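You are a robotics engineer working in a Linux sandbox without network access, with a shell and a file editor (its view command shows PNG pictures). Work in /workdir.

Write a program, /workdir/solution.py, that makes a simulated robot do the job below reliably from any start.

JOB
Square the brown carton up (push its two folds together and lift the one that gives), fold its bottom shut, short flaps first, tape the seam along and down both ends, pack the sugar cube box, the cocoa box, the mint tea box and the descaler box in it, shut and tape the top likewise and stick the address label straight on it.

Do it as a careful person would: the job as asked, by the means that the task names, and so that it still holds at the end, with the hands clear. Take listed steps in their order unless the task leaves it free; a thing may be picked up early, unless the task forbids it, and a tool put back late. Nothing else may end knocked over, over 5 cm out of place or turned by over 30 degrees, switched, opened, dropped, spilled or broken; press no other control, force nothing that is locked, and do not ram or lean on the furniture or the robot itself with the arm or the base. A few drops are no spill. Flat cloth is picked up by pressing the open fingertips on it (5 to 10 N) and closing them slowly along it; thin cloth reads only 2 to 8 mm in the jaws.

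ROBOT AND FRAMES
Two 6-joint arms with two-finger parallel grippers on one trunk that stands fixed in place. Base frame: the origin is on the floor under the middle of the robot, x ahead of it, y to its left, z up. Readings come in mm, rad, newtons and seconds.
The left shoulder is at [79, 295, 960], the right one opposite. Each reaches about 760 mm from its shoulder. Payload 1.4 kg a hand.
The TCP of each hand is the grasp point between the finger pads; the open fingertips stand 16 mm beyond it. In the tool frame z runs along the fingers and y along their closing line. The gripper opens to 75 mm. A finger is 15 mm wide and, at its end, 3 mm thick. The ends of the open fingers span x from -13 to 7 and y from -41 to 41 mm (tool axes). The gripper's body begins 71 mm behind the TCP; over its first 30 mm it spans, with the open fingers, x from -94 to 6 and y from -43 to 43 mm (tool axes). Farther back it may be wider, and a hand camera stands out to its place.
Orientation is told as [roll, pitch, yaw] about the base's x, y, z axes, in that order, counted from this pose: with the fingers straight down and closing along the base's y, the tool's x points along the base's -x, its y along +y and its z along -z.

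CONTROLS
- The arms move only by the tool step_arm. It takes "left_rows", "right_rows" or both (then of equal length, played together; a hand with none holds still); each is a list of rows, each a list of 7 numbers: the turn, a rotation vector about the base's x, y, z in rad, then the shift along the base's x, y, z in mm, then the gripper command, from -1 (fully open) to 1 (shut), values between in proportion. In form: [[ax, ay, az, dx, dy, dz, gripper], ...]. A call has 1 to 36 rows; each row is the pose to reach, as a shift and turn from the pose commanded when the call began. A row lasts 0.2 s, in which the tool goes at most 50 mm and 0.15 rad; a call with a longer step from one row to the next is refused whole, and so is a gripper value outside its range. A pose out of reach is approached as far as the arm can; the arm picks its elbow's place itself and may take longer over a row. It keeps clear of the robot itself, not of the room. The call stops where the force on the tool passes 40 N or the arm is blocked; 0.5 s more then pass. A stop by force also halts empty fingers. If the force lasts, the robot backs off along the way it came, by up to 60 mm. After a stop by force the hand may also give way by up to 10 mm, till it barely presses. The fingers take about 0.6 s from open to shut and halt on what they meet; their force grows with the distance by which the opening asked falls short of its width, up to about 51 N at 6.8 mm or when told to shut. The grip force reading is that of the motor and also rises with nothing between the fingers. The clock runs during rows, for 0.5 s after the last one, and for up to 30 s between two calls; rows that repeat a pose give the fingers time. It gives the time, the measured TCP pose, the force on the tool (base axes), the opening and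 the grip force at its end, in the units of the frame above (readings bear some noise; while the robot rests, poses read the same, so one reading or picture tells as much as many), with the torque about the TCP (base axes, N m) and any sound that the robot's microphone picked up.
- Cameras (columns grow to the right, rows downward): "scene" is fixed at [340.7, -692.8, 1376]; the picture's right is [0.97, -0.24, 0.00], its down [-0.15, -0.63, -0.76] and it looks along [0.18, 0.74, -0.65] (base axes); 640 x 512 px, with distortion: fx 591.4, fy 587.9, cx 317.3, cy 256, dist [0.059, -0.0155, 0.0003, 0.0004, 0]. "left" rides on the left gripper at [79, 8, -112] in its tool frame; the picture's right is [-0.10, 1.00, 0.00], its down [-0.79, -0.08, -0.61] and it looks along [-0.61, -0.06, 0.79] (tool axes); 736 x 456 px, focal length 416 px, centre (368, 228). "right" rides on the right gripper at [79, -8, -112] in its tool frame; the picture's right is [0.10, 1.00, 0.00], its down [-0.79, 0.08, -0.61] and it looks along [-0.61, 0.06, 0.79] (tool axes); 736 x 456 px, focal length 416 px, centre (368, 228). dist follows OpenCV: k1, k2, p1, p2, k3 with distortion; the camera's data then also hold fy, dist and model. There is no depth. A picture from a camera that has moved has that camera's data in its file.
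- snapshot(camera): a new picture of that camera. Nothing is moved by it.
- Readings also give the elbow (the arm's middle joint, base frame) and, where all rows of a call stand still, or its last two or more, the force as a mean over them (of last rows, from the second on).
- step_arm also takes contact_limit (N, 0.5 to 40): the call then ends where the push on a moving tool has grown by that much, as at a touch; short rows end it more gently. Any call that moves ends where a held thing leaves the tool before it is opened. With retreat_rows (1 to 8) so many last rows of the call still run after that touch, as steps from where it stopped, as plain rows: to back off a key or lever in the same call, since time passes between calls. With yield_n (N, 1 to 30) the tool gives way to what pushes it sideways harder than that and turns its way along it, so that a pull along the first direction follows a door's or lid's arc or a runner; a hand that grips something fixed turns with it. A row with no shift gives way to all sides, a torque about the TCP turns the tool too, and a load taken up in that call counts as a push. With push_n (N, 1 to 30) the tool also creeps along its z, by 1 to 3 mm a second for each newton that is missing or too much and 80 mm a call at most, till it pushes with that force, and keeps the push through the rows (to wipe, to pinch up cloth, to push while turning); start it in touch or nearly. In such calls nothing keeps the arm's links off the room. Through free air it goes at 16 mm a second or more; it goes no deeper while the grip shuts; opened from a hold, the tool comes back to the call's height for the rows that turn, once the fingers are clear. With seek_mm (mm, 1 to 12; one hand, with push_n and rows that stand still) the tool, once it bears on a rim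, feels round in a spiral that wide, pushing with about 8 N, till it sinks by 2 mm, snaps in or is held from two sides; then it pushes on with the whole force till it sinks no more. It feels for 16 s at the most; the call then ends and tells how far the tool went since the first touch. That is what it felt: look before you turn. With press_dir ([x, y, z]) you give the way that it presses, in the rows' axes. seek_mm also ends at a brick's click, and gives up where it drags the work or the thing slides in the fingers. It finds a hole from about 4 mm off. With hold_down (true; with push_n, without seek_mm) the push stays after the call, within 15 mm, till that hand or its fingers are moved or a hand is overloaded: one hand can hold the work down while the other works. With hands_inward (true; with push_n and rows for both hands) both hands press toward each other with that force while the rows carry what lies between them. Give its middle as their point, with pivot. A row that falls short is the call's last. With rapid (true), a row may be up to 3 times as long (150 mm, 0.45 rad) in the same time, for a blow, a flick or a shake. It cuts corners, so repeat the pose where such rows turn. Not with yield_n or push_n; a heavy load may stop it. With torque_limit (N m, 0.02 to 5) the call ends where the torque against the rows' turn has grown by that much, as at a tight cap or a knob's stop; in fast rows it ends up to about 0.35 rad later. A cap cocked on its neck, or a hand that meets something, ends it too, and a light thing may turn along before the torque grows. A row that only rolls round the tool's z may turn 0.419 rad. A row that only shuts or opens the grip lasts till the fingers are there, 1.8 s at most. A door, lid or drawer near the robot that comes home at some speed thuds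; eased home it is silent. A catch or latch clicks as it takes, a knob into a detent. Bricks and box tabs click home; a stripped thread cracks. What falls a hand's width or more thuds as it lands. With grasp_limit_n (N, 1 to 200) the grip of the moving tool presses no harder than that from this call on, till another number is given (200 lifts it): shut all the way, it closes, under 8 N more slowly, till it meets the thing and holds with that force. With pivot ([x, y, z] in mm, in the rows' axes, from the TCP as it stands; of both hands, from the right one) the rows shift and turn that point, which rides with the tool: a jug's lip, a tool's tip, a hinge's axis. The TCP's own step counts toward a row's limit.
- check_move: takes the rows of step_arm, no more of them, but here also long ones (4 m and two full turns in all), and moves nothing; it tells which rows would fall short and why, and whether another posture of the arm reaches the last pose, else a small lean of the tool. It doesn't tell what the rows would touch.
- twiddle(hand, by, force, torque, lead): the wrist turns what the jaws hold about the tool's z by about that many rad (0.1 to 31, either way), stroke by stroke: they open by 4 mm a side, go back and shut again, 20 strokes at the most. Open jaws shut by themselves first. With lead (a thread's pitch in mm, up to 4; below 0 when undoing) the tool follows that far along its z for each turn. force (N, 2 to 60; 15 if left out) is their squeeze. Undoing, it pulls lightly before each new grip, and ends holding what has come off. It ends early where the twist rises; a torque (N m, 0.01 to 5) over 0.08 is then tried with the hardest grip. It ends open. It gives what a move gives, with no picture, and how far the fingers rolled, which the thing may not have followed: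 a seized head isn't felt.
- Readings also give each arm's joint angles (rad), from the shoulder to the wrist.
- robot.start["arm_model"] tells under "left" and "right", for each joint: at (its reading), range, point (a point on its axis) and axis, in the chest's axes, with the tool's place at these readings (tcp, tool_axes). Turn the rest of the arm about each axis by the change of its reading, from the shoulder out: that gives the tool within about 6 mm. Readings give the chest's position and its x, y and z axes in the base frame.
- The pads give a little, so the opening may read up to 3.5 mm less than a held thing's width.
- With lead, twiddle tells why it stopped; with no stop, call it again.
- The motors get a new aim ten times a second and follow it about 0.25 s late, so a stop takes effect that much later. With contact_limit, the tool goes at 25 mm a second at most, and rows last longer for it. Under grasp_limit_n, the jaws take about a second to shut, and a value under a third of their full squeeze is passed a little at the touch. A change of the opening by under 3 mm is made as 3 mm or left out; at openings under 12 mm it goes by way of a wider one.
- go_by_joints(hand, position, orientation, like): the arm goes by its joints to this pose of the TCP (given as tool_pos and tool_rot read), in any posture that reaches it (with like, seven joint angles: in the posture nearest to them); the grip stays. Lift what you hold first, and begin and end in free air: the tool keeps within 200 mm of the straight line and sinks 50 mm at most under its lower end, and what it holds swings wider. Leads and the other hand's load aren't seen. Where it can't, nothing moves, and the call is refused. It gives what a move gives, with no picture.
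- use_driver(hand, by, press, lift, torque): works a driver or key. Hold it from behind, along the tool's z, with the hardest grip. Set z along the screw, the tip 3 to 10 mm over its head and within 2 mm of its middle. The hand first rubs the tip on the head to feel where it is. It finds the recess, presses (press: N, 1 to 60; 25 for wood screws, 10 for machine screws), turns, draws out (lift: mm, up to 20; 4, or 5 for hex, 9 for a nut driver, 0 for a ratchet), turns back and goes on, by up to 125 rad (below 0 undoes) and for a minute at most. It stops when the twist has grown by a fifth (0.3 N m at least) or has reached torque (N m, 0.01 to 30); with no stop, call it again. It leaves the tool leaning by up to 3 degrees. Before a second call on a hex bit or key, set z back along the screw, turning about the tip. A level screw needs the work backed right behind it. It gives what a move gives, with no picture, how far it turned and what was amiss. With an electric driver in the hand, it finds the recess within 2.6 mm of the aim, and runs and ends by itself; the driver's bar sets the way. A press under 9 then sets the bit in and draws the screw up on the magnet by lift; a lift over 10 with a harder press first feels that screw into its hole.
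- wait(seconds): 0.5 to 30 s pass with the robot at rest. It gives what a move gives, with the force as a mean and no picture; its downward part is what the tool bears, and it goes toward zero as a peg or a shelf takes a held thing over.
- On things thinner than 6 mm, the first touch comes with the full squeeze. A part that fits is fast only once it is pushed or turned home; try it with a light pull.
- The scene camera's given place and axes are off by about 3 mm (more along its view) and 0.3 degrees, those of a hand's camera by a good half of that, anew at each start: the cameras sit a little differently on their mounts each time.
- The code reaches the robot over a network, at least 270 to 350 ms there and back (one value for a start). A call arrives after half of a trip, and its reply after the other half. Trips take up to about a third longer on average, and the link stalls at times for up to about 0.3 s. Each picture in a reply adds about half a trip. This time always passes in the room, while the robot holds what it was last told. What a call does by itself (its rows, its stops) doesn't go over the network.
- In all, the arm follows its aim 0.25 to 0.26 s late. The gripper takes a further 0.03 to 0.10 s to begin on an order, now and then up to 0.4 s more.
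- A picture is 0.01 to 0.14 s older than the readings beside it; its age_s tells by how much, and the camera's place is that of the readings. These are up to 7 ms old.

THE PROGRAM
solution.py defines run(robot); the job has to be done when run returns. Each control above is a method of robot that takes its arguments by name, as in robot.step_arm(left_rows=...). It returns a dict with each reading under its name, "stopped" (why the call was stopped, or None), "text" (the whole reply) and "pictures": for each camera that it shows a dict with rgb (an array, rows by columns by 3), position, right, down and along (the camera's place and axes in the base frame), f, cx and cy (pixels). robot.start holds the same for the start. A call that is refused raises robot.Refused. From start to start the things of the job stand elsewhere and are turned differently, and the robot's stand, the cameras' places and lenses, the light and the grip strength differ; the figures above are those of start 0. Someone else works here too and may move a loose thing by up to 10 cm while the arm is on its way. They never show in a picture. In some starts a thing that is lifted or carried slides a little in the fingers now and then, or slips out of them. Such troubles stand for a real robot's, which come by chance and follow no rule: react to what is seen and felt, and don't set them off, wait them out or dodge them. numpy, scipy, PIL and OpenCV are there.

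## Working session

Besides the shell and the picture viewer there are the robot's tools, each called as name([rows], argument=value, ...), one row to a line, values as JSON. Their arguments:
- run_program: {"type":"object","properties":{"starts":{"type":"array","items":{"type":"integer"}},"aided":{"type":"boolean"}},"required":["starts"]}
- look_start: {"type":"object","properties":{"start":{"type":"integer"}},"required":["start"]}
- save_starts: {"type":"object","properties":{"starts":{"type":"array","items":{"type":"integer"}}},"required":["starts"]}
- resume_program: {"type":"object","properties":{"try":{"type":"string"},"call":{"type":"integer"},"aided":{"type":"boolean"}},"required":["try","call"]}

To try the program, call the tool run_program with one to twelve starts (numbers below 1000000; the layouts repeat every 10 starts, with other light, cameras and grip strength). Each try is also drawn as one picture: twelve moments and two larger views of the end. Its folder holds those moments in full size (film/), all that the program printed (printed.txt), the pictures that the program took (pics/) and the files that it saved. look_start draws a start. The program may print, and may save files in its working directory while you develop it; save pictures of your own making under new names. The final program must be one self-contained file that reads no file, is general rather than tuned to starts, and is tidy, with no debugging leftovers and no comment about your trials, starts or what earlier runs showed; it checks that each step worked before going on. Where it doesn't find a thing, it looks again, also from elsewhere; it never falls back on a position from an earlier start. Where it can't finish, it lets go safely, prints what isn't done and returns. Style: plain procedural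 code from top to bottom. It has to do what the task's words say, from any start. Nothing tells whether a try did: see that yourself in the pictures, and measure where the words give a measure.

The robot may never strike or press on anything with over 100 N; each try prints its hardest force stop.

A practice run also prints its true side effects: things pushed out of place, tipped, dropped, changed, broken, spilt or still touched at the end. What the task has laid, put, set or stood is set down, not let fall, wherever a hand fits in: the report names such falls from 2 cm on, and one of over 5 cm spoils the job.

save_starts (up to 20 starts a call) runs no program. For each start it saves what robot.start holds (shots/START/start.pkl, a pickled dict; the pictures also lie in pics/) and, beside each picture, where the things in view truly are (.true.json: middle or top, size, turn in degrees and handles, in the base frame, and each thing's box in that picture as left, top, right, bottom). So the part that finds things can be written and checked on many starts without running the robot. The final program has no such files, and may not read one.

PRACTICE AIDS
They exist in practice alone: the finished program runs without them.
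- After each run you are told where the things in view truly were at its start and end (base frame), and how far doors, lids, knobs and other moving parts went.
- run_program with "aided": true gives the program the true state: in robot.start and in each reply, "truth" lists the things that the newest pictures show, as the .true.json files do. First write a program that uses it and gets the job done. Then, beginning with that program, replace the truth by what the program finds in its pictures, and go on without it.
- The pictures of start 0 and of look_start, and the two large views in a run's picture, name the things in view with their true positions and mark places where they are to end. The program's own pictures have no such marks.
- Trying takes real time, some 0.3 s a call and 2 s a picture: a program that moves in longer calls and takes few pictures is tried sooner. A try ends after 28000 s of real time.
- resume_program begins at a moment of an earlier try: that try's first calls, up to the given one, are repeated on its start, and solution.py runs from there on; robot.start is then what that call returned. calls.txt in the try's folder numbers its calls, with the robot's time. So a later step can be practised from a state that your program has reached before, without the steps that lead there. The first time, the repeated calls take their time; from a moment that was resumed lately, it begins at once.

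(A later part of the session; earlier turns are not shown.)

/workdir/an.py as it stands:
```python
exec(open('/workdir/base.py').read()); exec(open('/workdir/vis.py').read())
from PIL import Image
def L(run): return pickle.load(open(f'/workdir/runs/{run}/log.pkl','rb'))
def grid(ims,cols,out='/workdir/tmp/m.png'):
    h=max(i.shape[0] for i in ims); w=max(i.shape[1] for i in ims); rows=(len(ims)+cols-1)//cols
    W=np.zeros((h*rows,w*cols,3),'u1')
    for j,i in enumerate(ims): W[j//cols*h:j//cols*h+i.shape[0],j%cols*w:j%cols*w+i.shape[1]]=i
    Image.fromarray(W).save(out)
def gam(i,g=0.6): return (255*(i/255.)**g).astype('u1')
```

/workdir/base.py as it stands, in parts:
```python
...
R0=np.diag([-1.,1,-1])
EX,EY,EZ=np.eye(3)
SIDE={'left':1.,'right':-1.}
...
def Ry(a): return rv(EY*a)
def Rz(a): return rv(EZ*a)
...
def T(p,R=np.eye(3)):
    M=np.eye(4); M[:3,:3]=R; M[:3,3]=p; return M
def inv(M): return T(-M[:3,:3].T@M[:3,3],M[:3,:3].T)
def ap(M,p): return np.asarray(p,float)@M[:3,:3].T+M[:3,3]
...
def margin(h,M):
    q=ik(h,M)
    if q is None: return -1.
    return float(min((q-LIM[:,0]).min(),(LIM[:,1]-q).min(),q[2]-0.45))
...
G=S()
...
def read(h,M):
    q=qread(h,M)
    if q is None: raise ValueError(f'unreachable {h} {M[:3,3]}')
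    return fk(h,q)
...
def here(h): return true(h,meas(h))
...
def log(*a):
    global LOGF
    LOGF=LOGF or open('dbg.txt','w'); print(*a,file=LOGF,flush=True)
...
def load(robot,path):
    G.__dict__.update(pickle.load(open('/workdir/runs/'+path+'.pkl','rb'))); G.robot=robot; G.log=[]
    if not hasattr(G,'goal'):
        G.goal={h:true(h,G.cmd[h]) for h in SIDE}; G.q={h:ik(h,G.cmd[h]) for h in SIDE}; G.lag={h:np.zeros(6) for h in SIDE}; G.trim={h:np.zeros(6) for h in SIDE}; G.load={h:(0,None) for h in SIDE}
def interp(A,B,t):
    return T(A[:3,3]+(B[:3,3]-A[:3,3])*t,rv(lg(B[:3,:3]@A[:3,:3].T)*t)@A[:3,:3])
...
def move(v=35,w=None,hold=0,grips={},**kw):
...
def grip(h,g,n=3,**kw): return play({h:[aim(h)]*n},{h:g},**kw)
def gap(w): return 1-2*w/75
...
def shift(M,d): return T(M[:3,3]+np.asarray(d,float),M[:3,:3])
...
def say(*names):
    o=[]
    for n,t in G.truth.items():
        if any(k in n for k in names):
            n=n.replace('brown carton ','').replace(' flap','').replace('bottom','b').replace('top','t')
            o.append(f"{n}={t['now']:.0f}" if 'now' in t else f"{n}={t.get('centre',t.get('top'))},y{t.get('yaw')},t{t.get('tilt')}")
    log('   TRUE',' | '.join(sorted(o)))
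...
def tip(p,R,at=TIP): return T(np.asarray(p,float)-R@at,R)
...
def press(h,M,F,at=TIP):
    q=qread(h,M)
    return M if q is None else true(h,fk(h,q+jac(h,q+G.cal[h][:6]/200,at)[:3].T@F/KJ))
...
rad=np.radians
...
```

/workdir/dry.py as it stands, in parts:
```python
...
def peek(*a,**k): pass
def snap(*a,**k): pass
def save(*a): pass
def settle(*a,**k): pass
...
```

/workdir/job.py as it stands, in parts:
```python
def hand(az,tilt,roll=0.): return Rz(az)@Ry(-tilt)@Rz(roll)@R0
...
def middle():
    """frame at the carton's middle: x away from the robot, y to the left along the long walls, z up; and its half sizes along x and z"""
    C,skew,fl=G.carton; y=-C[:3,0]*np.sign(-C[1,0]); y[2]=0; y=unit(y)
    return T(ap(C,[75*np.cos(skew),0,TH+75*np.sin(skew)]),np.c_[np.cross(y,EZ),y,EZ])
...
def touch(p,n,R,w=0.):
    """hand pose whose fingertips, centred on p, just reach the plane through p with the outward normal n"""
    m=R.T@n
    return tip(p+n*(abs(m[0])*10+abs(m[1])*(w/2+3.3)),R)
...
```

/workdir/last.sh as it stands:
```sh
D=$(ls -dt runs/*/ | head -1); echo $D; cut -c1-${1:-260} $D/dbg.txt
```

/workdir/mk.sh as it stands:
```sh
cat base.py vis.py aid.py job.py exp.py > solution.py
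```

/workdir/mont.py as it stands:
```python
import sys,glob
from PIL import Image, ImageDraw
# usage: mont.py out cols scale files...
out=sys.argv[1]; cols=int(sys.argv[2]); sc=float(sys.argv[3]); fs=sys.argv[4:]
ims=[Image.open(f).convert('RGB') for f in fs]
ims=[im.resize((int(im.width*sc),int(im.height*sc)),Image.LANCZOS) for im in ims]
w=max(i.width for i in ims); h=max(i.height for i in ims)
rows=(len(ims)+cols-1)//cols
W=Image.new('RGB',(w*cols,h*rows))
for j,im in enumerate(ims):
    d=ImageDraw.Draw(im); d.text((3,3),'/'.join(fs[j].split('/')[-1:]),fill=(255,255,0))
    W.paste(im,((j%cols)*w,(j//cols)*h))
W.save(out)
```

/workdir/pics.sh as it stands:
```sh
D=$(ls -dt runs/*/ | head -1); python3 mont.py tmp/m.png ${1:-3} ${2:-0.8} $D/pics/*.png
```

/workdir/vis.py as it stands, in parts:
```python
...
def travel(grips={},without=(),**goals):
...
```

```bash
cd /workdir; python3 -c "
s=open('job.py').read(); open('job.py','w').write(s[:s.index('def fold_short(')])"
cat >> job.py <<'E'
def fold_short(amax):
    M=middle()
    def at(h,a,F=0.,off=0.,r=60):
        a=rad(a); s=SIDE[h]; e=np.array([0,-s*np.sin(a),np.cos(a)]); n=M[:3,:3]@[0,s*np.cos(a),np.sin(a)]
        R=M[:3,:3]@hand(-s*1.3,np.interp(a,[0,1.2,2.3],[1.05,0.8,0.5]))
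        return press(h,touch(ap(M,[0,s*106.6,47]+e*r)+n*(1.6+off),n,R),-n*F)
    if G.carton[2][1]<0.5:
        travel(**{h:at(h,0,0,25) for h in SIDE},grips={h:1 for h in SIDE})
        move(**{h:at(h,0,0,8) for h in SIDE},v=12); settle('left','right')
        move(**{h:[at(h,a,min(4,a/10)) for a in range(0,61,10)] for h in SIDE},v=10)
    move(**{h:[at(h,a,4) for a in np.linspace(70,amax,7)] for h in SIDE},v=10,hold=6); peek('held')
    move(**{h:[at(h,amax-20,2),at(h,amax-42),at(h,amax-42,0,30),shift(at(h,80,0,40),[0,SIDE[h]*30,50])] for h in SIDE},v=10); peek('rest')
def fold_long():
    M=middle()
    def at(h,a,F=0.,off=0.,r=58):
        a=rad(a); s=SIDE[h]; e=np.array([-s*np.sin(a),0,np.cos(a)]); n=M[:3,:3]@[s*np.cos(a),0,np.sin(a)]
        R=M[:3,:3]@hand(-s*(np.pi/2+0.05*s-0.25*(s<0)),0.75)
        return press(h,touch(ap(M,[s*76.6,s*6,50.5]+e*r)+n*(1.6+off),n,R),-n*F)
    travel(**{h:at(h,0,0,25) for h in SIDE},grips={h:1 for h in SIDE})
    move(**{h:at(h,0,0,12) for h in SIDE},v=12); settle('left','right')
    for A in (range(0,31,10),range(40,61,10),range(70,91,10)):
        move(**{h:[at(h,a,min(5.5,a/7.5)) for a in A] for h in SIDE},v=8,hold=2); peek('held')
    move(**{h:[at(h,70,2.5),at(h,48),shift(at(h,48,0,20),[0,SIDE[h]*30,40])] for h in SIDE},v=10); peek('rest')
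GUNBALLS=np.array([(0,0,0,30),(-50,15,0,38),(-105,59,0,62),(-180,32,0,22),(-230,32,0,22),(-280,32,0,22)],float)
NATURAL=T([-196.5,32.5,-7],Ry(-rad(35))@R0); FLIPPED=T([-190,32.5,-7],R0@Rz(np.pi))
def gunpose():
    M,_=G.things['red tape gun']; return M@T([141.5,-51,0])
def take_gun(GP):
    M=gunpose()@GP
    travel(right=shift(M,EZ*70),grips={'right':gap(50)}); move(right=shift(M,EZ*12),v=15); settle('right'); move(right=M,v=5); settle('right')
    grip('right',1,5); G.GP=GP; G.load['right']=(4.5,ap(inv(GP),[-125,50,0])); G.bulk['right']=np.c_[ap(inv(GP),GUNBALLS[:,:3]),GUNBALLS[:,3]]
    move(right=shift(M,EZ*25),v=8); G.things.pop('red tape gun')
def lay_gun(P):
    M=P@G.GP; move(right=shift(M,EZ*25),v=12); settle('right'); move(right=shift(M,EZ*3),v=5)
    G.load['right']=(0,None); G.bulk['right']=None; move(right=M,v=4,hold=2); grip('right',gap(50),4); move(right=shift(M,EZ*70),v=15)
    G.things['red tape gun']=(P@T([-141.5,51,0]),np.array([307,125,58.]))
E
cat > exp.py <<'E'
def run(robot):
    load(robot,'041_start2/st_short'); peek()
    fold_short(128); fold_long(); save('long')
    P=gunpose(); take_gun(NATURAL); lay_gun(P@T([-105.5,59,0],Rz(rad(58)))@T([105.5,-59,0])); log(G.things['red tape gun'][0][:3,3]); peek(); say('gun')
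    take_gun(FLIPPED); snap('scene'); say('gun'); log(ap(here('right')@inv(G.GP),[-141.5,51,0])); save('gun')
E
sh mk.sh; python3 dry.py;  grep -E "tumble|travel" tmp/dry/dbg.txt
```

```text
Traceback (most recent call last):
  File "/workdir/dry.py", line 26, in <module>
    run(m); print('dry ok, calls',G.n,'worst',m.worst); os.system('grep MARGIN dbg.txt | head -5')
    ~~~^^^
  File "<string>", line 627, in run
  File "<string>", line 607, in fold_long
  File "<string>", line 458, in travel
AssertionError: ('left', None)
```

```bash
cd /workdir; cat > t.py <<'E'
exec(open('an.py').read()); exec(open('job.py').read())
for xc,yc in ((430,-25),(470,-80)):
 for h,x in (('left',90),('left',-90),('right',90),('right',-90)):
  s=SIDE[h]; print(xc,h,x)
  for tilt in (0.5,0.75,1.0,1.25):
    print('   ',tilt,[round(margin(h,tip([xc+x,yc,985],hand(-s*az,tilt))),2) for az in (1.0,1.2,1.4,1.57,1.75)])
E
python3 t.py
```

```text
430 left 90
    0.5 [-1.0, -1.0, -1.0, -1.0, -1.0]
    0.75 [0.58, 0.42, 0.09, -1.0, -1.0]
    1.0 [1.05, 0.92, 0.7, 0.39, -1.0]
    1.25 [1.04, 0.8, 0.58, 0.43, 0.25]
430 left -90
    0.5 [0.64, 0.6, 0.54, 0.46, 0.36]
    0.75 [1.04, 0.99, 0.89, 0.78, 0.61]
    1.0 [0.89, 0.93, 0.92, 0.77, 0.65]
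    1.25 [0.6, 0.66, 0.75, 0.58, 0.41]
430 right 90
    0.5 [-0.12, -1.0, -1.0, -1.0, -1.0]
    0.75 [0.75, 0.6, 0.35, -1.0, -1.0]
    1.0 [1.04, 0.85, 0.7, 0.48, -1.0]
    1.25 [0.93, 0.7, 0.5, 0.37, 0.14]
430 right -90
    0.5 [0.66, 0.61, 0.54, 0.46, 0.36]
    0.75 [1.02, 0.95, 0.84, 0.71, 0.54]
    1.0 [0.78, 0.84, 0.83, 0.69, 0.59]
    1.25 [0.5, 0.57, 0.64, 0.47, 0.33]
470 left 90
    0.5 [-1.0, -1.0, -1.0, -1.0, -1.0]
    0.75 [-1.0, -1.0, -1.0, -1.0, -1.0]
    1.0 [0.63, 0.45, -0.03, -1.0, -1.0]
    1.25 [1.04, 0.86, 0.64, 0.32, -1.0]
470 left -90
    0.5 [0.51, 0.47, 0.39, 0.29, 0.14]
    0.75 [0.99, 0.94, 0.84, 0.71, 0.52]
    1.0 [1.15, 1.17, 0.96, 0.81, 0.68]
    1.25 [0.85, 0.91, 0.83, 0.64, 0.46]
470 right 90
    0.5 [-1.0, -1.0, -1.0, -1.0, -1.0]
    0.75 [0.58, 0.35, -1.0, -1.0, -1.0]
    1.0 [0.92, 0.76, 0.49, -1.0, -1.0]
    1.25 [0.79, 0.58, 0.4, 0.31, -1.0]
470 right -90
    0.5 [0.62, 0.56, 0.46, 0.37, 0.25]
    0.75 [0.96, 0.86, 0.71, 0.55, 0.35]
    1.0 [0.82, 0.85, 0.69, 0.59, 0.41]
    1.25 [0.55, 0.66, 0.46, 0.33, 0.29]
```

```bash
cd /workdir; python3 - <<'E'
s=open('job.py').read()
s=s.replace("""        a=rad(a); s=SIDE[h]; e=np.array([-s*np.sin(a),0,np.cos(a)]); n=M[:3,:3]@[s*np.cos(a),0,np.sin(a)]
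        R=M[:3,:3]@hand(-s*(np.pi/2+0.05*s-0.25*(s<0)),0.75)
        return press(h,touch(ap(M,[s*76.6,s*6,50.5]+e*r)+n*(1.6+off),n,R),-n*F)
    travel(**{h:at(h,0,0,25) for h in SIDE},grips={h:1 for h in SIDE})
    move(**{h:at(h,0,0,12) for h in SIDE},v=12); settle('left','right')""","""        a=rad(a); s=SIDE[h]; e=np.array([s*np.sin(a),0,np.cos(a)]); n=M[:3,:3]@[-s*np.cos(a),0,np.sin(a)]
        R=M[:3,:3]@hand(-s*1.4,np.interp(a,[0,1.2],[1.05,0.75]))
        return press(h,touch(ap(M,[-s*76.6,s*6,50.5]+e*r)+n*(1.6+off+(s<0)*max(0,12-a*25)),n,R),-n*F)
    travel(**{h:at(h,0,0,18) for h in SIDE},grips={h:1 for h in SIDE})
    move(**{h:at(h,0,0,6) for h in SIDE},v=12); settle('left','right')""")
open('job.py','w').write(s)
E
sh mk.sh; python3 dry.py;  grep -E "tumble|travel" tmp/dry/dbg.txt
```

```text
dry ok, calls 152 worst (0.31456724403348657, 'right', 149, array([-0.3,  0.9,  1.4,  0.9,  1.6,  1.7]))
travel left 1 lack 0
travel right 1 lack 0
travel right 1 lack 0
travel right 1 lack 0
```

resume_program(try="041_start2", call=128, aided=true)

```text
start 2: the program ran to its end; ended at 390 s after 43 calls; force stops 0; side effects: parcel gun is still touched; picture: runs/043_start2/film.png
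truly, at the start (base frame, mm): brown carton middle [455.0, 44.0, 752.0], turned -90.0 degrees; sugar cube box middle [360.0, 244.0, 768.0], turned 0.0 degrees; brown carton inside top [410.0, 44.0, 828.0], turned -90.0 degrees; cocoa box middle [360.0, 344.0, 770.0], turned 0.0 degrees; mint tea box middle [485.0, 244.0, 770.0], turned 0.0 degrees; descaler box middle [485.0, 344.0, 765.0], turned 0.0 degrees; address label middle [614.0, 269.0, 825.0], turned -90.0 degrees; brown carton front bottom flap middle [366.0, 44.0, 752.0], turned to 0.0 degrees (shut 90.0, open 0.0); brown carton left bottom flap middle [370.0, 74.0, 758.0], turned to 0.0 degrees (shut 90.0, open 0.0); brown carton back bottom flap middle [366.0, -106.0, 761.0], turned to 0.0 degrees (shut 90.0, open 0.0); brown carton right bottom flap middle [370.0, -136.0, 754.0], turned to -0.0 degrees (shut 90.0, open 0.0); brown carton left wall middle [455.0, 74.0, 758.0], turned to 2.0 degrees (shut 90.0, open 0.0); brown carton back wall middle [455.0, -106.0, 761.0], turned to 178.0 degrees (shut 90.0, open 0.0); brown carton right wall middle [455.0, -136.0, 754.0], turned to 2.0 degrees (shut 90.0, open 0.0); brown carton left top flap middle [540.0, 74.0, 758.0], turned to 0.0 degrees (shut 90.0, open 0.0); brown carton front top flap middle [544.0, 44.0, 752.0], turned to 0.0 degrees (shut 90.0, open 0.0)
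truly, at the end (base frame, mm): brown carton middle [365.0, 6.0, 876.0], turned -124.0 degrees; sugar cube box middle [360.0, 244.0, 768.0], turned 0.0 degrees; brown carton inside top [428.0, -37.0, 921.0], turned -124.0 degrees; cocoa box middle [360.0, 344.0, 770.0], turned 0.0 degrees; mint tea box middle [485.0, 244.0, 770.0], turned 0.0 degrees; descaler box middle [485.0, 344.0, 765.0], turned 0.0 degrees; address label middle [614.0, 269.0, 825.0], turned -90.0 degrees; red tape gun middle [504.0, -356.0, 799.0], turned 59.0 degrees; brown carton front bottom flap middle [366.0, 6.0, 965.0], turned to 1.0 degrees (shut 90.0, open 0.0); brown carton left bottom flap middle [468.0, 21.0, 937.0], turned to 69.5 degrees (shut 90.0, open 0.0); brown carton right bottom flap middle [389.0, -97.0, 935.0], turned to 71.3 degrees (shut 90.0, open 0.0); brown carton back bottom flap middle [491.0, -82.0, 965.0], turned to 0.5 degrees (shut 90.0, open 0.0); brown carton left wall middle [488.0, 50.0, 876.0], turned to 89.3 degrees (shut 90.0, open 0.0); brown carton right wall middle [368.0, -126.0, 876.0], turned to 89.3 degrees (shut 90.0, open 0.0); brown carton back wall middle [491.0, -82.0, 876.0], turned to 90.7 degrees (shut 90.0, open 0.0); brown carton left top flap middle [488.0, 50.0, 792.0], turned to -0.0 degrees (shut 90.0, open 0.0)
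truly, parts that move: brown carton front bottom flap turns from 90 (shut) to 0 (open) degrees: 0 at the start, 0 to 8.7 on the way, 1 at the end; brown carton left bottom flap turns from 90 (shut) to 0 (open) degrees: 0 at the start, 0 to 123.5 on the way, 69.5 at the end; brown carton back bottom flap turns from 90 (shut) to 0 (open) degrees: 0 at the start, 0 to 8.5 on the way, 0.5 at the end; brown carton right bottom flap turns from 90 (shut) to 0 (open) degrees: -0 at the start, -0 to 127 on the way, 71.3 at the end; brown carton left wall turns from 90 (shut) to 0 (open) degrees: 2 at the start, 2 to 90.7 on the way, 89.3 at the end; brown carton back wall turns from 90 (shut) to 0 (open) degrees: 178 at the start, 89.3 to 178 on the way, 90.7 at the end; brown carton right wall turns from 90 (shut) to 0 (open) degrees: 2 at the start, 2 to 90.7 on the way, 89.3 at the end; brown carton left top flap turns from 90 (shut) to 0 (open) degrees: 0 at the start, 0 to 0 on the way, -0 at the end
SAVED long call 147
SAVED gun call 171
```

```bash
cd /workdir; sh last.sh 230 | sed 's/ w \[.*skew/ skew/; s/ r=\[[^]]*\]//g' | grep -v settled; sh pics.sh 4 0.6
```

```text
runs/043_start2/
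   TRUE  mid [426.8 -25.  876.4] u [  -1.2 -100.     0. ] skew 91 flaps [ 0. 61.  0. 59.  2. -0. -0. -0.] 11 0.8
#130 t=312.3 L [425.2  42.9 909.8] e=[  8.7 -15.3  18.4] F=[-3.7  0.7  1.8] w=0.0/42.1; R [422.3 -91.1 907.5] e=[ 7.5 15.2 14.8] F=[-2.8  0.5  2.1] w=0.0/42.0; 
   TRUE held mid [428.5 -25.  876.4] u [  -1.3 -100.     0. ] skew 91 flaps [  0. 127.   0. 124.   1.  -0.   2.  -0.] 12 0.8
#132 t=317.6 L [ 424.2   73.6 1041.2] e=[0.1 0.3 1.2] F=[-4.5  0.3 -4.6] w=0.0/41.6; R [ 420.9 -123.  1039.9] e=[-1.5  0.2 -0.1] F=[-4.7 -0.1 -4.7] w=0.0/41.6; 
   TRUE rest mid [428.5 -24.9 876.3] u [  -1.3 -100.     0. ] skew 91 flaps [ 0. 72.  0. 70.  1. -0.  2. -0.] 10 0.9
travel left 1 lack 0
travel right 1 lack 0
#136 t=324.3 L [336.9  -2.1 991.6] e=[-1.   0.4  1.4] F=[-5.2  1.8 -2.2] w=0.0/41.4; R [526.  -46.9 987.6] e=[ 0.1  0.5 -2.5] F=[9.8 0.8 1.6] w=0.0/41.4; 
#140 t=331.2 L [358.7  -1.7 989.5] e=[-30.9  -4.9   5.4] F=[-11.1   4.2   1.6] w=0.0/41.3; R [497.3 -56.9 994.2] e=[ 40.5 -11.1  21.6] F=[ 8.  -2.5  1.8] w=0.0/41.3; 
   TRUE held mid [426.4 -30.9 876.4] u [-12.5 -99.2  -0.1] skew 90 flaps [ 8. 72.  8. 70.  1. -0.  1. -0.] 12 0.8
#142 t=334.3 L [360.9  -2.1 985.1] e=[-42.9 -10.3  31.9] F=[-14.3   8.6   9.1] w=0.0/41.6; R [499.1 -58.9 992.8] e=[69.2 -6.1 47.3] F=[13.3 -1.9  7.1] w=0.0/41.4; 
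   TRUE held mid [428.9 -31.5 876.3] u [-13.5 -99.1   0.1] skew 90 flaps [ 8. 72.  8. 71. -1. -0.  2. -0.] 10 0.7
#144 t=337.2 L [368.4  -8.2 970.9] e=[-27.1 -17.8  53.4] F=[-8.8  4.3 19.5] w=0.0/41.0; R [514.1 -60.5 991.5] e=[81.6 -4.  73.3] F=[11.5 -2.6 10.2] w=0.0/41.3; 
   TRUE held mid [442.2 -33.2 875.1] u [-13.7 -99.1   0.1] skew 90 flaps [  9.  72.   8.  71. -10.  -0.  12.  -0.] 11 0.6
#146 t=341.5 L [ 373.3   23.5 1038. ] e=[-0.5 -2.   2.7] F=[ 0.3 -0.2 -1.5] w=0.0/41.9; R [ 478.4  -75.8 1039.8] e=[-1.1 -0.4  3.4] F=[-10.8  -0.7  -5.1] w=0.0/41.6; 
   TRUE rest mid [428.1 -38.  876.2] u [-56.3 -82.6  -0.1] skew 89 flaps [ 1. 71.  0. 70. -0. -0.  1. -0.] 10 0.6
travel right 1 lack 0
#149 t=349.1 R [ 424.4 -350.   786.8] e=[ 0.4 -0.5  2.8] F=[-0.1 -0.5  3.1] w=49.8/0.0; 
#151 t=351.7 R [ 422.9 -348.9  771.3] e=[-1.1  0.6 -0.7] F=[ 0.1 -2.1  2.8] w=49.8/0.1; 
#152 t=353.9 R [ 422.9 -348.9  771.2] e=[-1.1  0.6 -0.8] F=[-0.5 -0.2  2.4] w=21.9/54.1; 
#153 t=355.8 R [ 423.3 -349.   796. ] e=[-0.7  0.5 -1. ] F=[ 0.  -0.3 -7.3] w=21.9/54.2; 
#154 t=360.1 R [ 488.8 -413.8  799.4] e=[-0.5  0.4  2.4] F=[-8.5  4.5 -3.3] w=21.9/53.8; 
#157 t=364.3 R [ 488.4 -413.6  774.8] e=[-0.9  0.6 -0.2] F=[-4.2  2.  -2.1] w=21.9/54.2; 
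#158 t=365.8 R [ 487.4 -414.5  772.7] e=[-1.9 -0.3  0.7] F=[-1.8  1.2  3.9] w=21.9/54.0; 
#159 t=367.6 R [ 487.4 -414.1  772.5] e=[-1.9  0.1  0.5] F=[-1.   0.5  2.2] w=49.8/0.1; 
#160 t=369.4 R [ 487.3 -414.5  835.6] e=[-2.  -0.3 -6.4] F=[-1.4  0.2 -2.2] w=49.8/0.1; 
[ 502.7 -357.8  779. ]
   TRUE  mid [428.2 -38.  876.2] u [-56.3 -82.6  -0.2] skew 89 flaps [ 1. 71.  0. 70. -0. -0.  1. -0.] 9 0.8
   TRUE red tape gun=[503.0, -356.0, 779.0],y58.0,t0
travel right 1 lack 0
#163 t=379.6 R [ 492.9 -405.2  783.1] e=[-0.1  1.7 -0.9] F=[ 3.4 -1.2  1.4] w=49.8/0.1; 
#167 t=384.7 R [ 494.2 -408.2  775.3] e=[ 1.3 -1.3  3.3] F=[ 0.8 -0.5  1.3] w=49.8/0.1; 
#169 t=387.9 R [ 492.1 -407.1  771.7] e=[-0.9 -0.1 -0.3] F=[0.6 0.2 2.2] w=21.9/53.8; 
#170 t=389.6 R [ 491.8 -406.   793. ] e=[-1.2  1.  -4. ] F=[ 1.4 -0.7 -6.8] w=21.9/54.0; 
   TRUE red tape gun=[504.0, -356.0, 799.0],y59.0,t1
[ 501.8 -355.   800.2]
```

View /workdir/tmp/m.png

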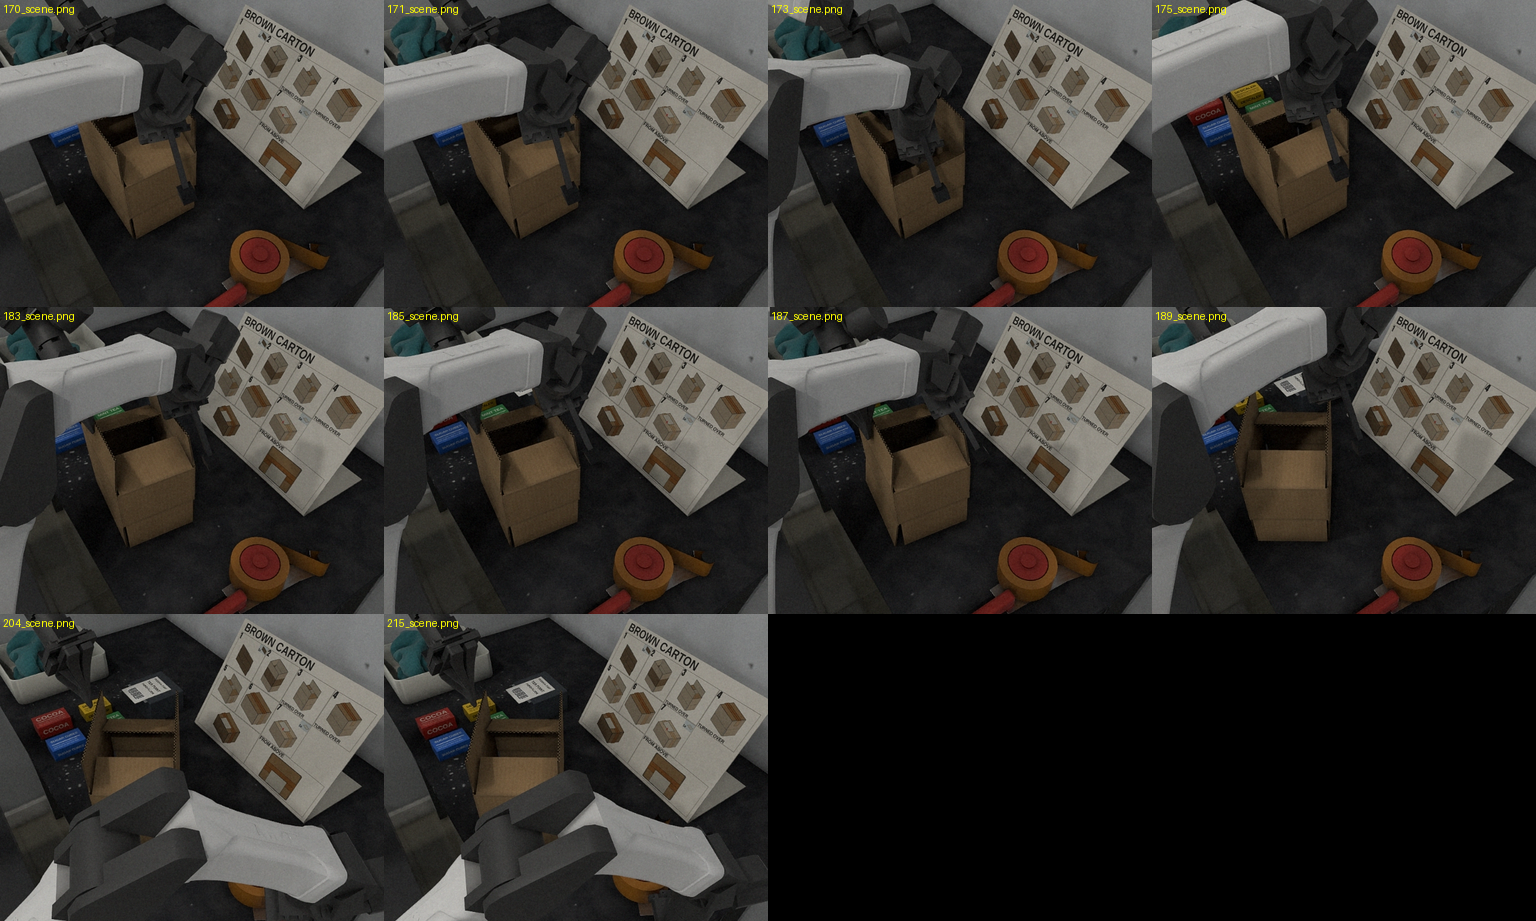

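```bash
cd /workdir; wc -l *.py; cat base.py
```

```text
   25 aid.py
    9 an.py
  219 base.py
   42 cal1.py
   35 cal2.py
   28 cal3.py
   26 dry.py
    5 exp.py
  130 job.py
   13 mont.py
  629 solution.py
    6 t.py
  250 vis.py
 1417 total
import numpy as np, cv2, pickle, time
from scipy.spatial.transform import Rotation as Rot
from scipy.optimize import least_squares
np.set_printoptions(precision=1,suppress=True,linewidth=200)
R0=np.diag([-1.,1,-1])
EX,EY,EZ=np.eye(3)
SIDE={'left':1.,'right':-1.}
LIM=np.array([[-2.583,3.019],[-1.536,2.059],[0.035,3.054],[-1.536,1.536],[0.035,3.107],[-2.059,2.059]])
def rv(v): return Rot.from_rotvec(v).as_matrix()
def lg(R): return Rot.from_matrix(R).as_rotvec()
def Rx(a): return rv(EX*a)
def Ry(a): return rv(EY*a)
def Rz(a): return rv(EZ*a)
def Rof(rpy): return Rot.from_euler('xyz',rpy).as_matrix()@R0
def rpy(R): return Rot.from_matrix(R@R0).as_euler('xyz')
def unit(v): v=np.asarray(v,float); return v/np.linalg.norm(v)
def T(p,R=np.eye(3)):
    M=np.eye(4); M[:3,:3]=R; M[:3,3]=p; return M
def inv(M): return T(-M[:3,:3].T@M[:3,3],M[:3,:3].T)
def ap(M,p): return np.asarray(p,float)@M[:3,:3].T+M[:3,3]
def fk(h,q,full=False):
    s=-SIDE[h]
    R=Rz(s*q[0]); p=np.array([60,300*SIDE[h],960.])+R@[20,0,0]; pts=[p]
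    R=R@Ry(q[1]); p=p+R@[0,0,264]; pts.append(p)
    R=R@Ry(q[2]); p=p+R@[-60,0,245]; pts.append(p)
    R=R@Ry(q[3]); p=p+R@[0,0,74]; pts.append(p)
    R=R@Rx(s*(q[4]-np.pi/2))@Rz(s*q[5])
    M=T(p+R@[44,0,166.3],R)
    return (M,pts) if full else M
def ik(h,M):
    s=-SIDE[h]; R=M[:3,:3]; W=M[:3,3]-R@[44,0,166.3]-[60,300*SIDE[h],960.]
    az=np.arctan2(W[1],W[0]); Rl=Rz(-az)@R; z=Rl[:,2]
    th=np.arctan2(z[0],z[2]); 
    if th<-0.5: th+=2*np.pi
    b=-np.arcsin(np.clip(z[1],-1,1))
    R6=(Ry(th)@Rx(b)).T@Rl; q6=np.arctan2(R6[1,0],R6[0,0])
    r=np.hypot(W[0],W[1])-20-74*np.sin(th); zz=W[2]-74*np.cos(th)
    L2=np.hypot(245,60); d=np.hypot(r,zz); c=(d*d-264**2-L2**2)/(2*264*L2)
    if abs(c)>1: return None
    e=np.arccos(c); q2=np.arctan2(r,zz)-np.arctan2(L2*np.sin(e),264+L2*np.cos(e)); q3=e+np.arctan2(60,245)
    return np.array([s*az,q2,q3,th-q2-q3,np.pi/2+s*b,s*q6])
def margin(h,M):
    q=ik(h,M)
    if q is None: return -1.
    return float(min((q-LIM[:,0]).min(),(LIM[:,1]-q).min(),q[2]-0.45))
CAM={}
for h_,s_ in SIDE.items():
    a_=unit([-0.61,-0.06*s_,0.79]); r_=np.array([-0.1*s_,1,0]); r_=unit(r_-a_*(a_@r_))
    CAM[h_]=T([79,8*s_,-112],np.c_[r_,np.cross(a_,r_),a_])
class S: pass
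G=S()
G.cal={h:np.zeros(18) for h in SIDE}; G.scene=np.zeros(6)
def dT(x): return T(x[:3],rv(np.asarray(x[3:6])/200))
def basefix(h,c): 
    o=T([60,300*SIDE[h],960.]); return o@dT(c[6:12])@inv(o)
def ikq(h,M):
    q=ik(h,M)
    if q is None: raise ValueError(f'unreachable {h} {M[:3,3]}')
    return q
def true(h,M,c=None):
    c=G.cal[h] if c is None else c
    return basefix(h,c)@fk(h,ikq(h,M)+c[:6]/200)
def qread(h,M):
    q=ik(h,inv(basefix(h,G.cal[h]))@M)
    return None if q is None else q-G.cal[h][:6]/200
def read(h,M):
    q=qread(h,M)
    if q is None: raise ValueError(f'unreachable {h} {M[:3,3]}')
    return fk(h,q)
def room(h,M):
    q=qread(h,M)
    if q is None: return -1.
    return float(min((q-LIM[:,0]).min(),(LIM[:,1]-q).min(),q[2]-0.45))
def joints(r,h): return np.delete(np.array(r[h+'_joint angles']),2)
def meas(h,r=None):
    r=r or G.last
    return T(r[h+'_tool_pos'],Rof(r[h+'_tool_rot']))
def here(h): return true(h,meas(h))
def aim(h): return G.goal[h]
TIP0=np.array([-3,0,16.])
def force(h): return np.array(G.last.get(h+'_mean force',G.last[h+'_wrist_force']))
def width(h): return G.last[h+'_gripper_width']
LOGF=None
def log(*a):
    global LOGF
    LOGF=LOGF or open('dbg.txt','w'); print(*a,file=LOGF,flush=True)
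def init(robot):
    G.robot=robot; G.last=robot.start; G.n=0; G.log=[]; G.truth={}
    if 'left_tool_pos' in G.last:
        G.cmd={}; G.goal={}; G.q={}; G.lag={}; G.trim={}; G.grip={h:-1. for h in SIDE}; G.load={h:(0,None) for h in SIDE}
        for h in SIDE: resync(h)
def save(name):
    pickle.dump({k:v for k,v in G.__dict__.items() if k not in('robot','log')},open(f'st_{name}.pkl','wb')); print('SAVED',name,'call',G.n)
def load(robot,path):
    G.__dict__.update(pickle.load(open('/workdir/runs/'+path+'.pkl','rb'))); G.robot=robot; G.log=[]
    if not hasattr(G,'goal'):
        G.goal={h:true(h,G.cmd[h]) for h in SIDE}; G.q={h:ik(h,G.cmd[h]) for h in SIDE}; G.lag={h:np.zeros(6) for h in SIDE}; G.trim={h:np.zeros(6) for h in SIDE}; G.load={h:(0,None) for h in SIDE}
def interp(A,B,t):
    return T(A[:3,3]+(B[:3,3]-A[:3,3])*t,rv(lg(B[:3,:3]@A[:3,:3].T)*t)@A[:3,:3])
def nsteps(A,B,v,w=None):
    w=w or min(0.13,v*0.005)
    return max(1,int(np.ceil(max(np.linalg.norm(B[:3,3]-A[:3,3])/v,np.linalg.norm(lg(B[:3,:3]@A[:3,:3].T))/w))))
FRIC=np.array([4,11,9,10,9,7])/1000
def command(h,M):
    q=qread(h,M)
    if q is None: raise ValueError(f'unreachable {h} {M[:3,3]}')
    G.lag[h]=np.clip(G.lag[h]+4*(q-G.q[h]),-FRIC,FRIC); G.q[h]=q
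    w,at=G.load[h]
    return fk(h,q+G.lag[h]+G.trim[h]+(jac(h,q,at)[2]*w/KJ if w else 0))
def resync(h):
    G.cmd[h]=meas(h); G.goal[h]=here(h); G.q[h]=qread(h,here(h)); G.lag[h]=np.zeros(6); G.trim[h]=np.zeros(6)
def play(paths,grips={},quiet=False,**kw):
    rows={h:[] for h in paths}; cur=dict(G.cmd); n=len(next(iter(paths.values())))
    gs={h:np.broadcast_to(grips.get(h,G.grip[h]),n) for h in paths}
    for i in range(n):
        new={h:command(h,P[i]) for h,P in paths.items()}; k=max(nsteps(cur[h],new[h],48,0.145) for h in paths)
        for h in paths: rows[h]+=[(interp(cur[h],new[h],(j+1)/k),gs[h][i]) for j in range(k)]
        cur.update(new)
    for h,P in paths.items(): G.goal[h]=P[-1]
    for i in range(0,len(next(iter(rows.values()))),36):
        args={}
        for h,P in rows.items():
            C=G.cmd[h]
            args[h+'_rows']=[[round(float(x),5) for x in list(lg(M[:3,:3]@C[:3,:3].T))+list(M[:3,3]-C[:3,3])+[g]] for M,g in P[i:i+36]]
        r=G.robot.step_arm(**args,**kw); G.n+=1; G.last=r
        extra=[l for l in r['text'].split('\n') if not l.startswith(('left_','right_','chest','clock','left joints','right joints'))]
        short=any('short' in l or 'reach' in l for l in extra)
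        if not quiet or extra:
            log(f'#{G.n} t={r["clock"]}',*[f'{h[0].upper()} {here(h)[:3,3]} e={here(h)[:3,3]-G.goal[h][:3,3]} r={np.degrees(lg(here(h)[:3,:3]@G.goal[h][:3,:3].T))} F={force(h)} w={width(h)}/{r[h+"_grasp_force"]};' for h in paths],extra or '')
        for h,P in rows.items():
            G.cmd[h],G.grip[h]=P[i:i+36][-1]
            if r['stopped'] or 'push_n' in kw or 'yield_n' in kw: resync(h)
        if r['stopped']: break
    return r
def move(v=35,w=None,hold=0,grips={},**kw):
    goals={h:kw.pop(h) for h in SIDE if h in kw}
    goals={h:(g if isinstance(g,list) else [g]) for h,g in goals.items()}
    paths={h:[] for h in goals}; cur={h:aim(h) for h in goals}
    for k in range(len(next(iter(goals.values())))):
        n=max(nsteps(cur[h],goals[h][k],v,w) for h in goals)
        for h in goals:
            paths[h]+=[interp(cur[h],goals[h][k],(i+1)/n) for i in range(n)]; cur[h]=goals[h][k]
    for h in goals:
        paths[h]+=[cur[h]]*hold
        m=min(room(h,M) for M in paths[h])
        if m<0.01: log('MARGIN',h,m,qread(h,min(paths[h],key=lambda M:room(h,M))))
    return play(paths,grips,**kw)
def settle(*hs,tol=1.5,n=3,at=TIP0):
    for k in range(n):
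        off=[h for h in hs if np.linalg.norm(ap(here(h),at)-ap(aim(h),at))>tol or np.linalg.norm(lg(here(h)[:3,:3]@aim(h)[:3,:3].T))>tol*0.012]
        if not off: break
        for h in off:
            e=G.q[h]-qread(h,here(h)); lag=np.where(abs(e)>0.003,np.sign(e)*FRIC,G.lag[h])
            G.trim[h]=np.clip(G.trim[h]+np.where(lag*G.lag[h]>0,e,e*0.5),-0.06,0.06); G.lag[h]=np.where(lag*G.lag[h]>0,G.lag[h],(lag+G.lag[h]*0)*0.6)
        play({h:[aim(h)]*2 for h in off},quiet=True)
    log('   settled',k,*[(h,ap(here(h),at)-ap(aim(h),at)) for h in hs])
def jmove(v=42,grips={},quiet=False,**goals):
    qs={h:(G.q[h],qread(h,M)) for h,M in goals.items()}
    for h,M in goals.items(): assert room(h,M)>0,(h,qs[h][1])
    n=2
    while True:
        P={h:[true(h,fk(h,a+(b-a)*i/n)) for i in range(n+1)] for h,(a,b) in qs.items()}
        if max(nsteps(a,b,v,0.13) for p in P.values() for a,b in zip(p,p[1:]))==1: break
        n+=1+n//6
    return play({h:p[1:] for h,p in P.items()},grips,quiet)
def grip(h,g,n=3,**kw): return play({h:[aim(h)]*n},{h:g},**kw)
def gap(w): return 1-2*w/75
def wait(s): G.last=G.robot.wait(seconds=s); G.n+=1
def shift(M,d): return T(M[:3,3]+np.asarray(d,float),M[:3,:3])
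def snap(c):
    r=G.robot.snapshot(camera=c); G.n+=1
    p=r['pictures'][c]; G.truth={t['name']:t for t in r.get('truth',[])}
    p['raw']=T(p['position'],np.c_[p['right'],p['down'],p['along']]); p['name']=c
    if c!='scene': p['hand']=meas(c); p['mount']=inv(meas(c))@p['raw']; p['width']=width(c)
    p['pose']=campose(p)
    G.log.append(dict(n=G.n,cam=c,pic=p,truth=G.truth,hands={h:here(h) for h in SIDE},read={k:v for k,v in G.last.items() if k not in('pictures','truth')}))
    return p
def campose(p,c=None):
    h=p['name']
    if h=='scene': return p['raw']@dT(G.scene if c is None else c)
    c=G.cal[h] if c is None else c
    return true(h,p['hand'],c)@p['mount']@dT(c[12:])
def dump(): pickle.dump(G.log,open('log.pkl','wb'))
def view(h,target,az,el,dist,row=110,col=368,roll=0.):
    d=np.array([np.cos(az)*np.cos(el),np.sin(az)*np.cos(el),-np.sin(el)])
    r=np.array([-np.sin(az),np.cos(az),0]); Rc=np.c_[r,np.cross(d,r),d]@Rz(roll)
    ray=unit([(col-368)/416,(row-228)/416,1]); ax=np.cross(ray,EZ); 
    Rc=Rc@rv(unit(ax)*np.arccos(ray[2])) if np.linalg.norm(ax)>1e-6 else Rc
    return T(np.asarray(target,float)-d*dist,Rc)@inv(CAM[h])
def say(*names):
    o=[]
    for n,t in G.truth.items():
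        if any(k in n for k in names):
            n=n.replace('brown carton ','').replace(' flap','').replace('bottom','b').replace('top','t')
            o.append(f"{n}={t['now']:.0f}" if 'now' in t else f"{n}={t.get('centre',t.get('top'))},y{t.get('yaw')},t{t.get('tilt')}")
    log('   TRUE',' | '.join(sorted(o)))
KJ=np.array([80,80,80,10,10,10.])
TIP=np.array([-3,0,16.])
def tip(p,R,at=TIP): return T(np.asarray(p,float)-R@at,R)
def jac(h,q,at):
    M=fk(h,q); J=[]
    for d in np.eye(6)*1e-5:
        N=fk(h,q+d); J.append(np.r_[(ap(N,at)-ap(M,at))/1000,lg(N[:3,:3]@M[:3,:3].T)]/1e-5)
    return np.array(J).T
def press(h,M,F,at=TIP):
    q=qread(h,M)
    return M if q is None else true(h,fk(h,q+jac(h,q+G.cal[h][:6]/200,at)[:3].T@F/KJ))
def tipof(h,at=TIP): return ap(here(h),at)
def gunR(phi,lam):
    d=np.array([np.cos(phi),np.sin(phi),0]); x=-EZ*np.cos(lam)-d*np.sin(lam); y=-d*np.cos(lam)+EZ*np.sin(lam)
    return np.c_[x,y,np.cross(x,y)]
rad=np.radians
def tell(*skip):
    for n,t in G.truth.items():
        if not any(k in n for k in ('box','shirt','crate','carton','label')+skip): log('   T',{k:v for k,v in t.items() if k not in('box',)})
def anchor(h):
    M=read(h,aim(h)); G.last=G.robot.go_by_joints(hand=h,position=[float(x) for x in M[:3,3]],orientation=[float(x) for x in rpy(M[:3,:3])]); G.n+=1
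    G.cmd[h]=M; G.q[h]=qread(h,aim(h)); G.lag[h]=np.zeros(6); G.trim[h]=np.zeros(6)
    log('anchor',h,here(h)[:3,3]-aim(h)[:3,3],np.degrees(lg(here(h)[:3,:3]@aim(h)[:3,:3].T)))
```

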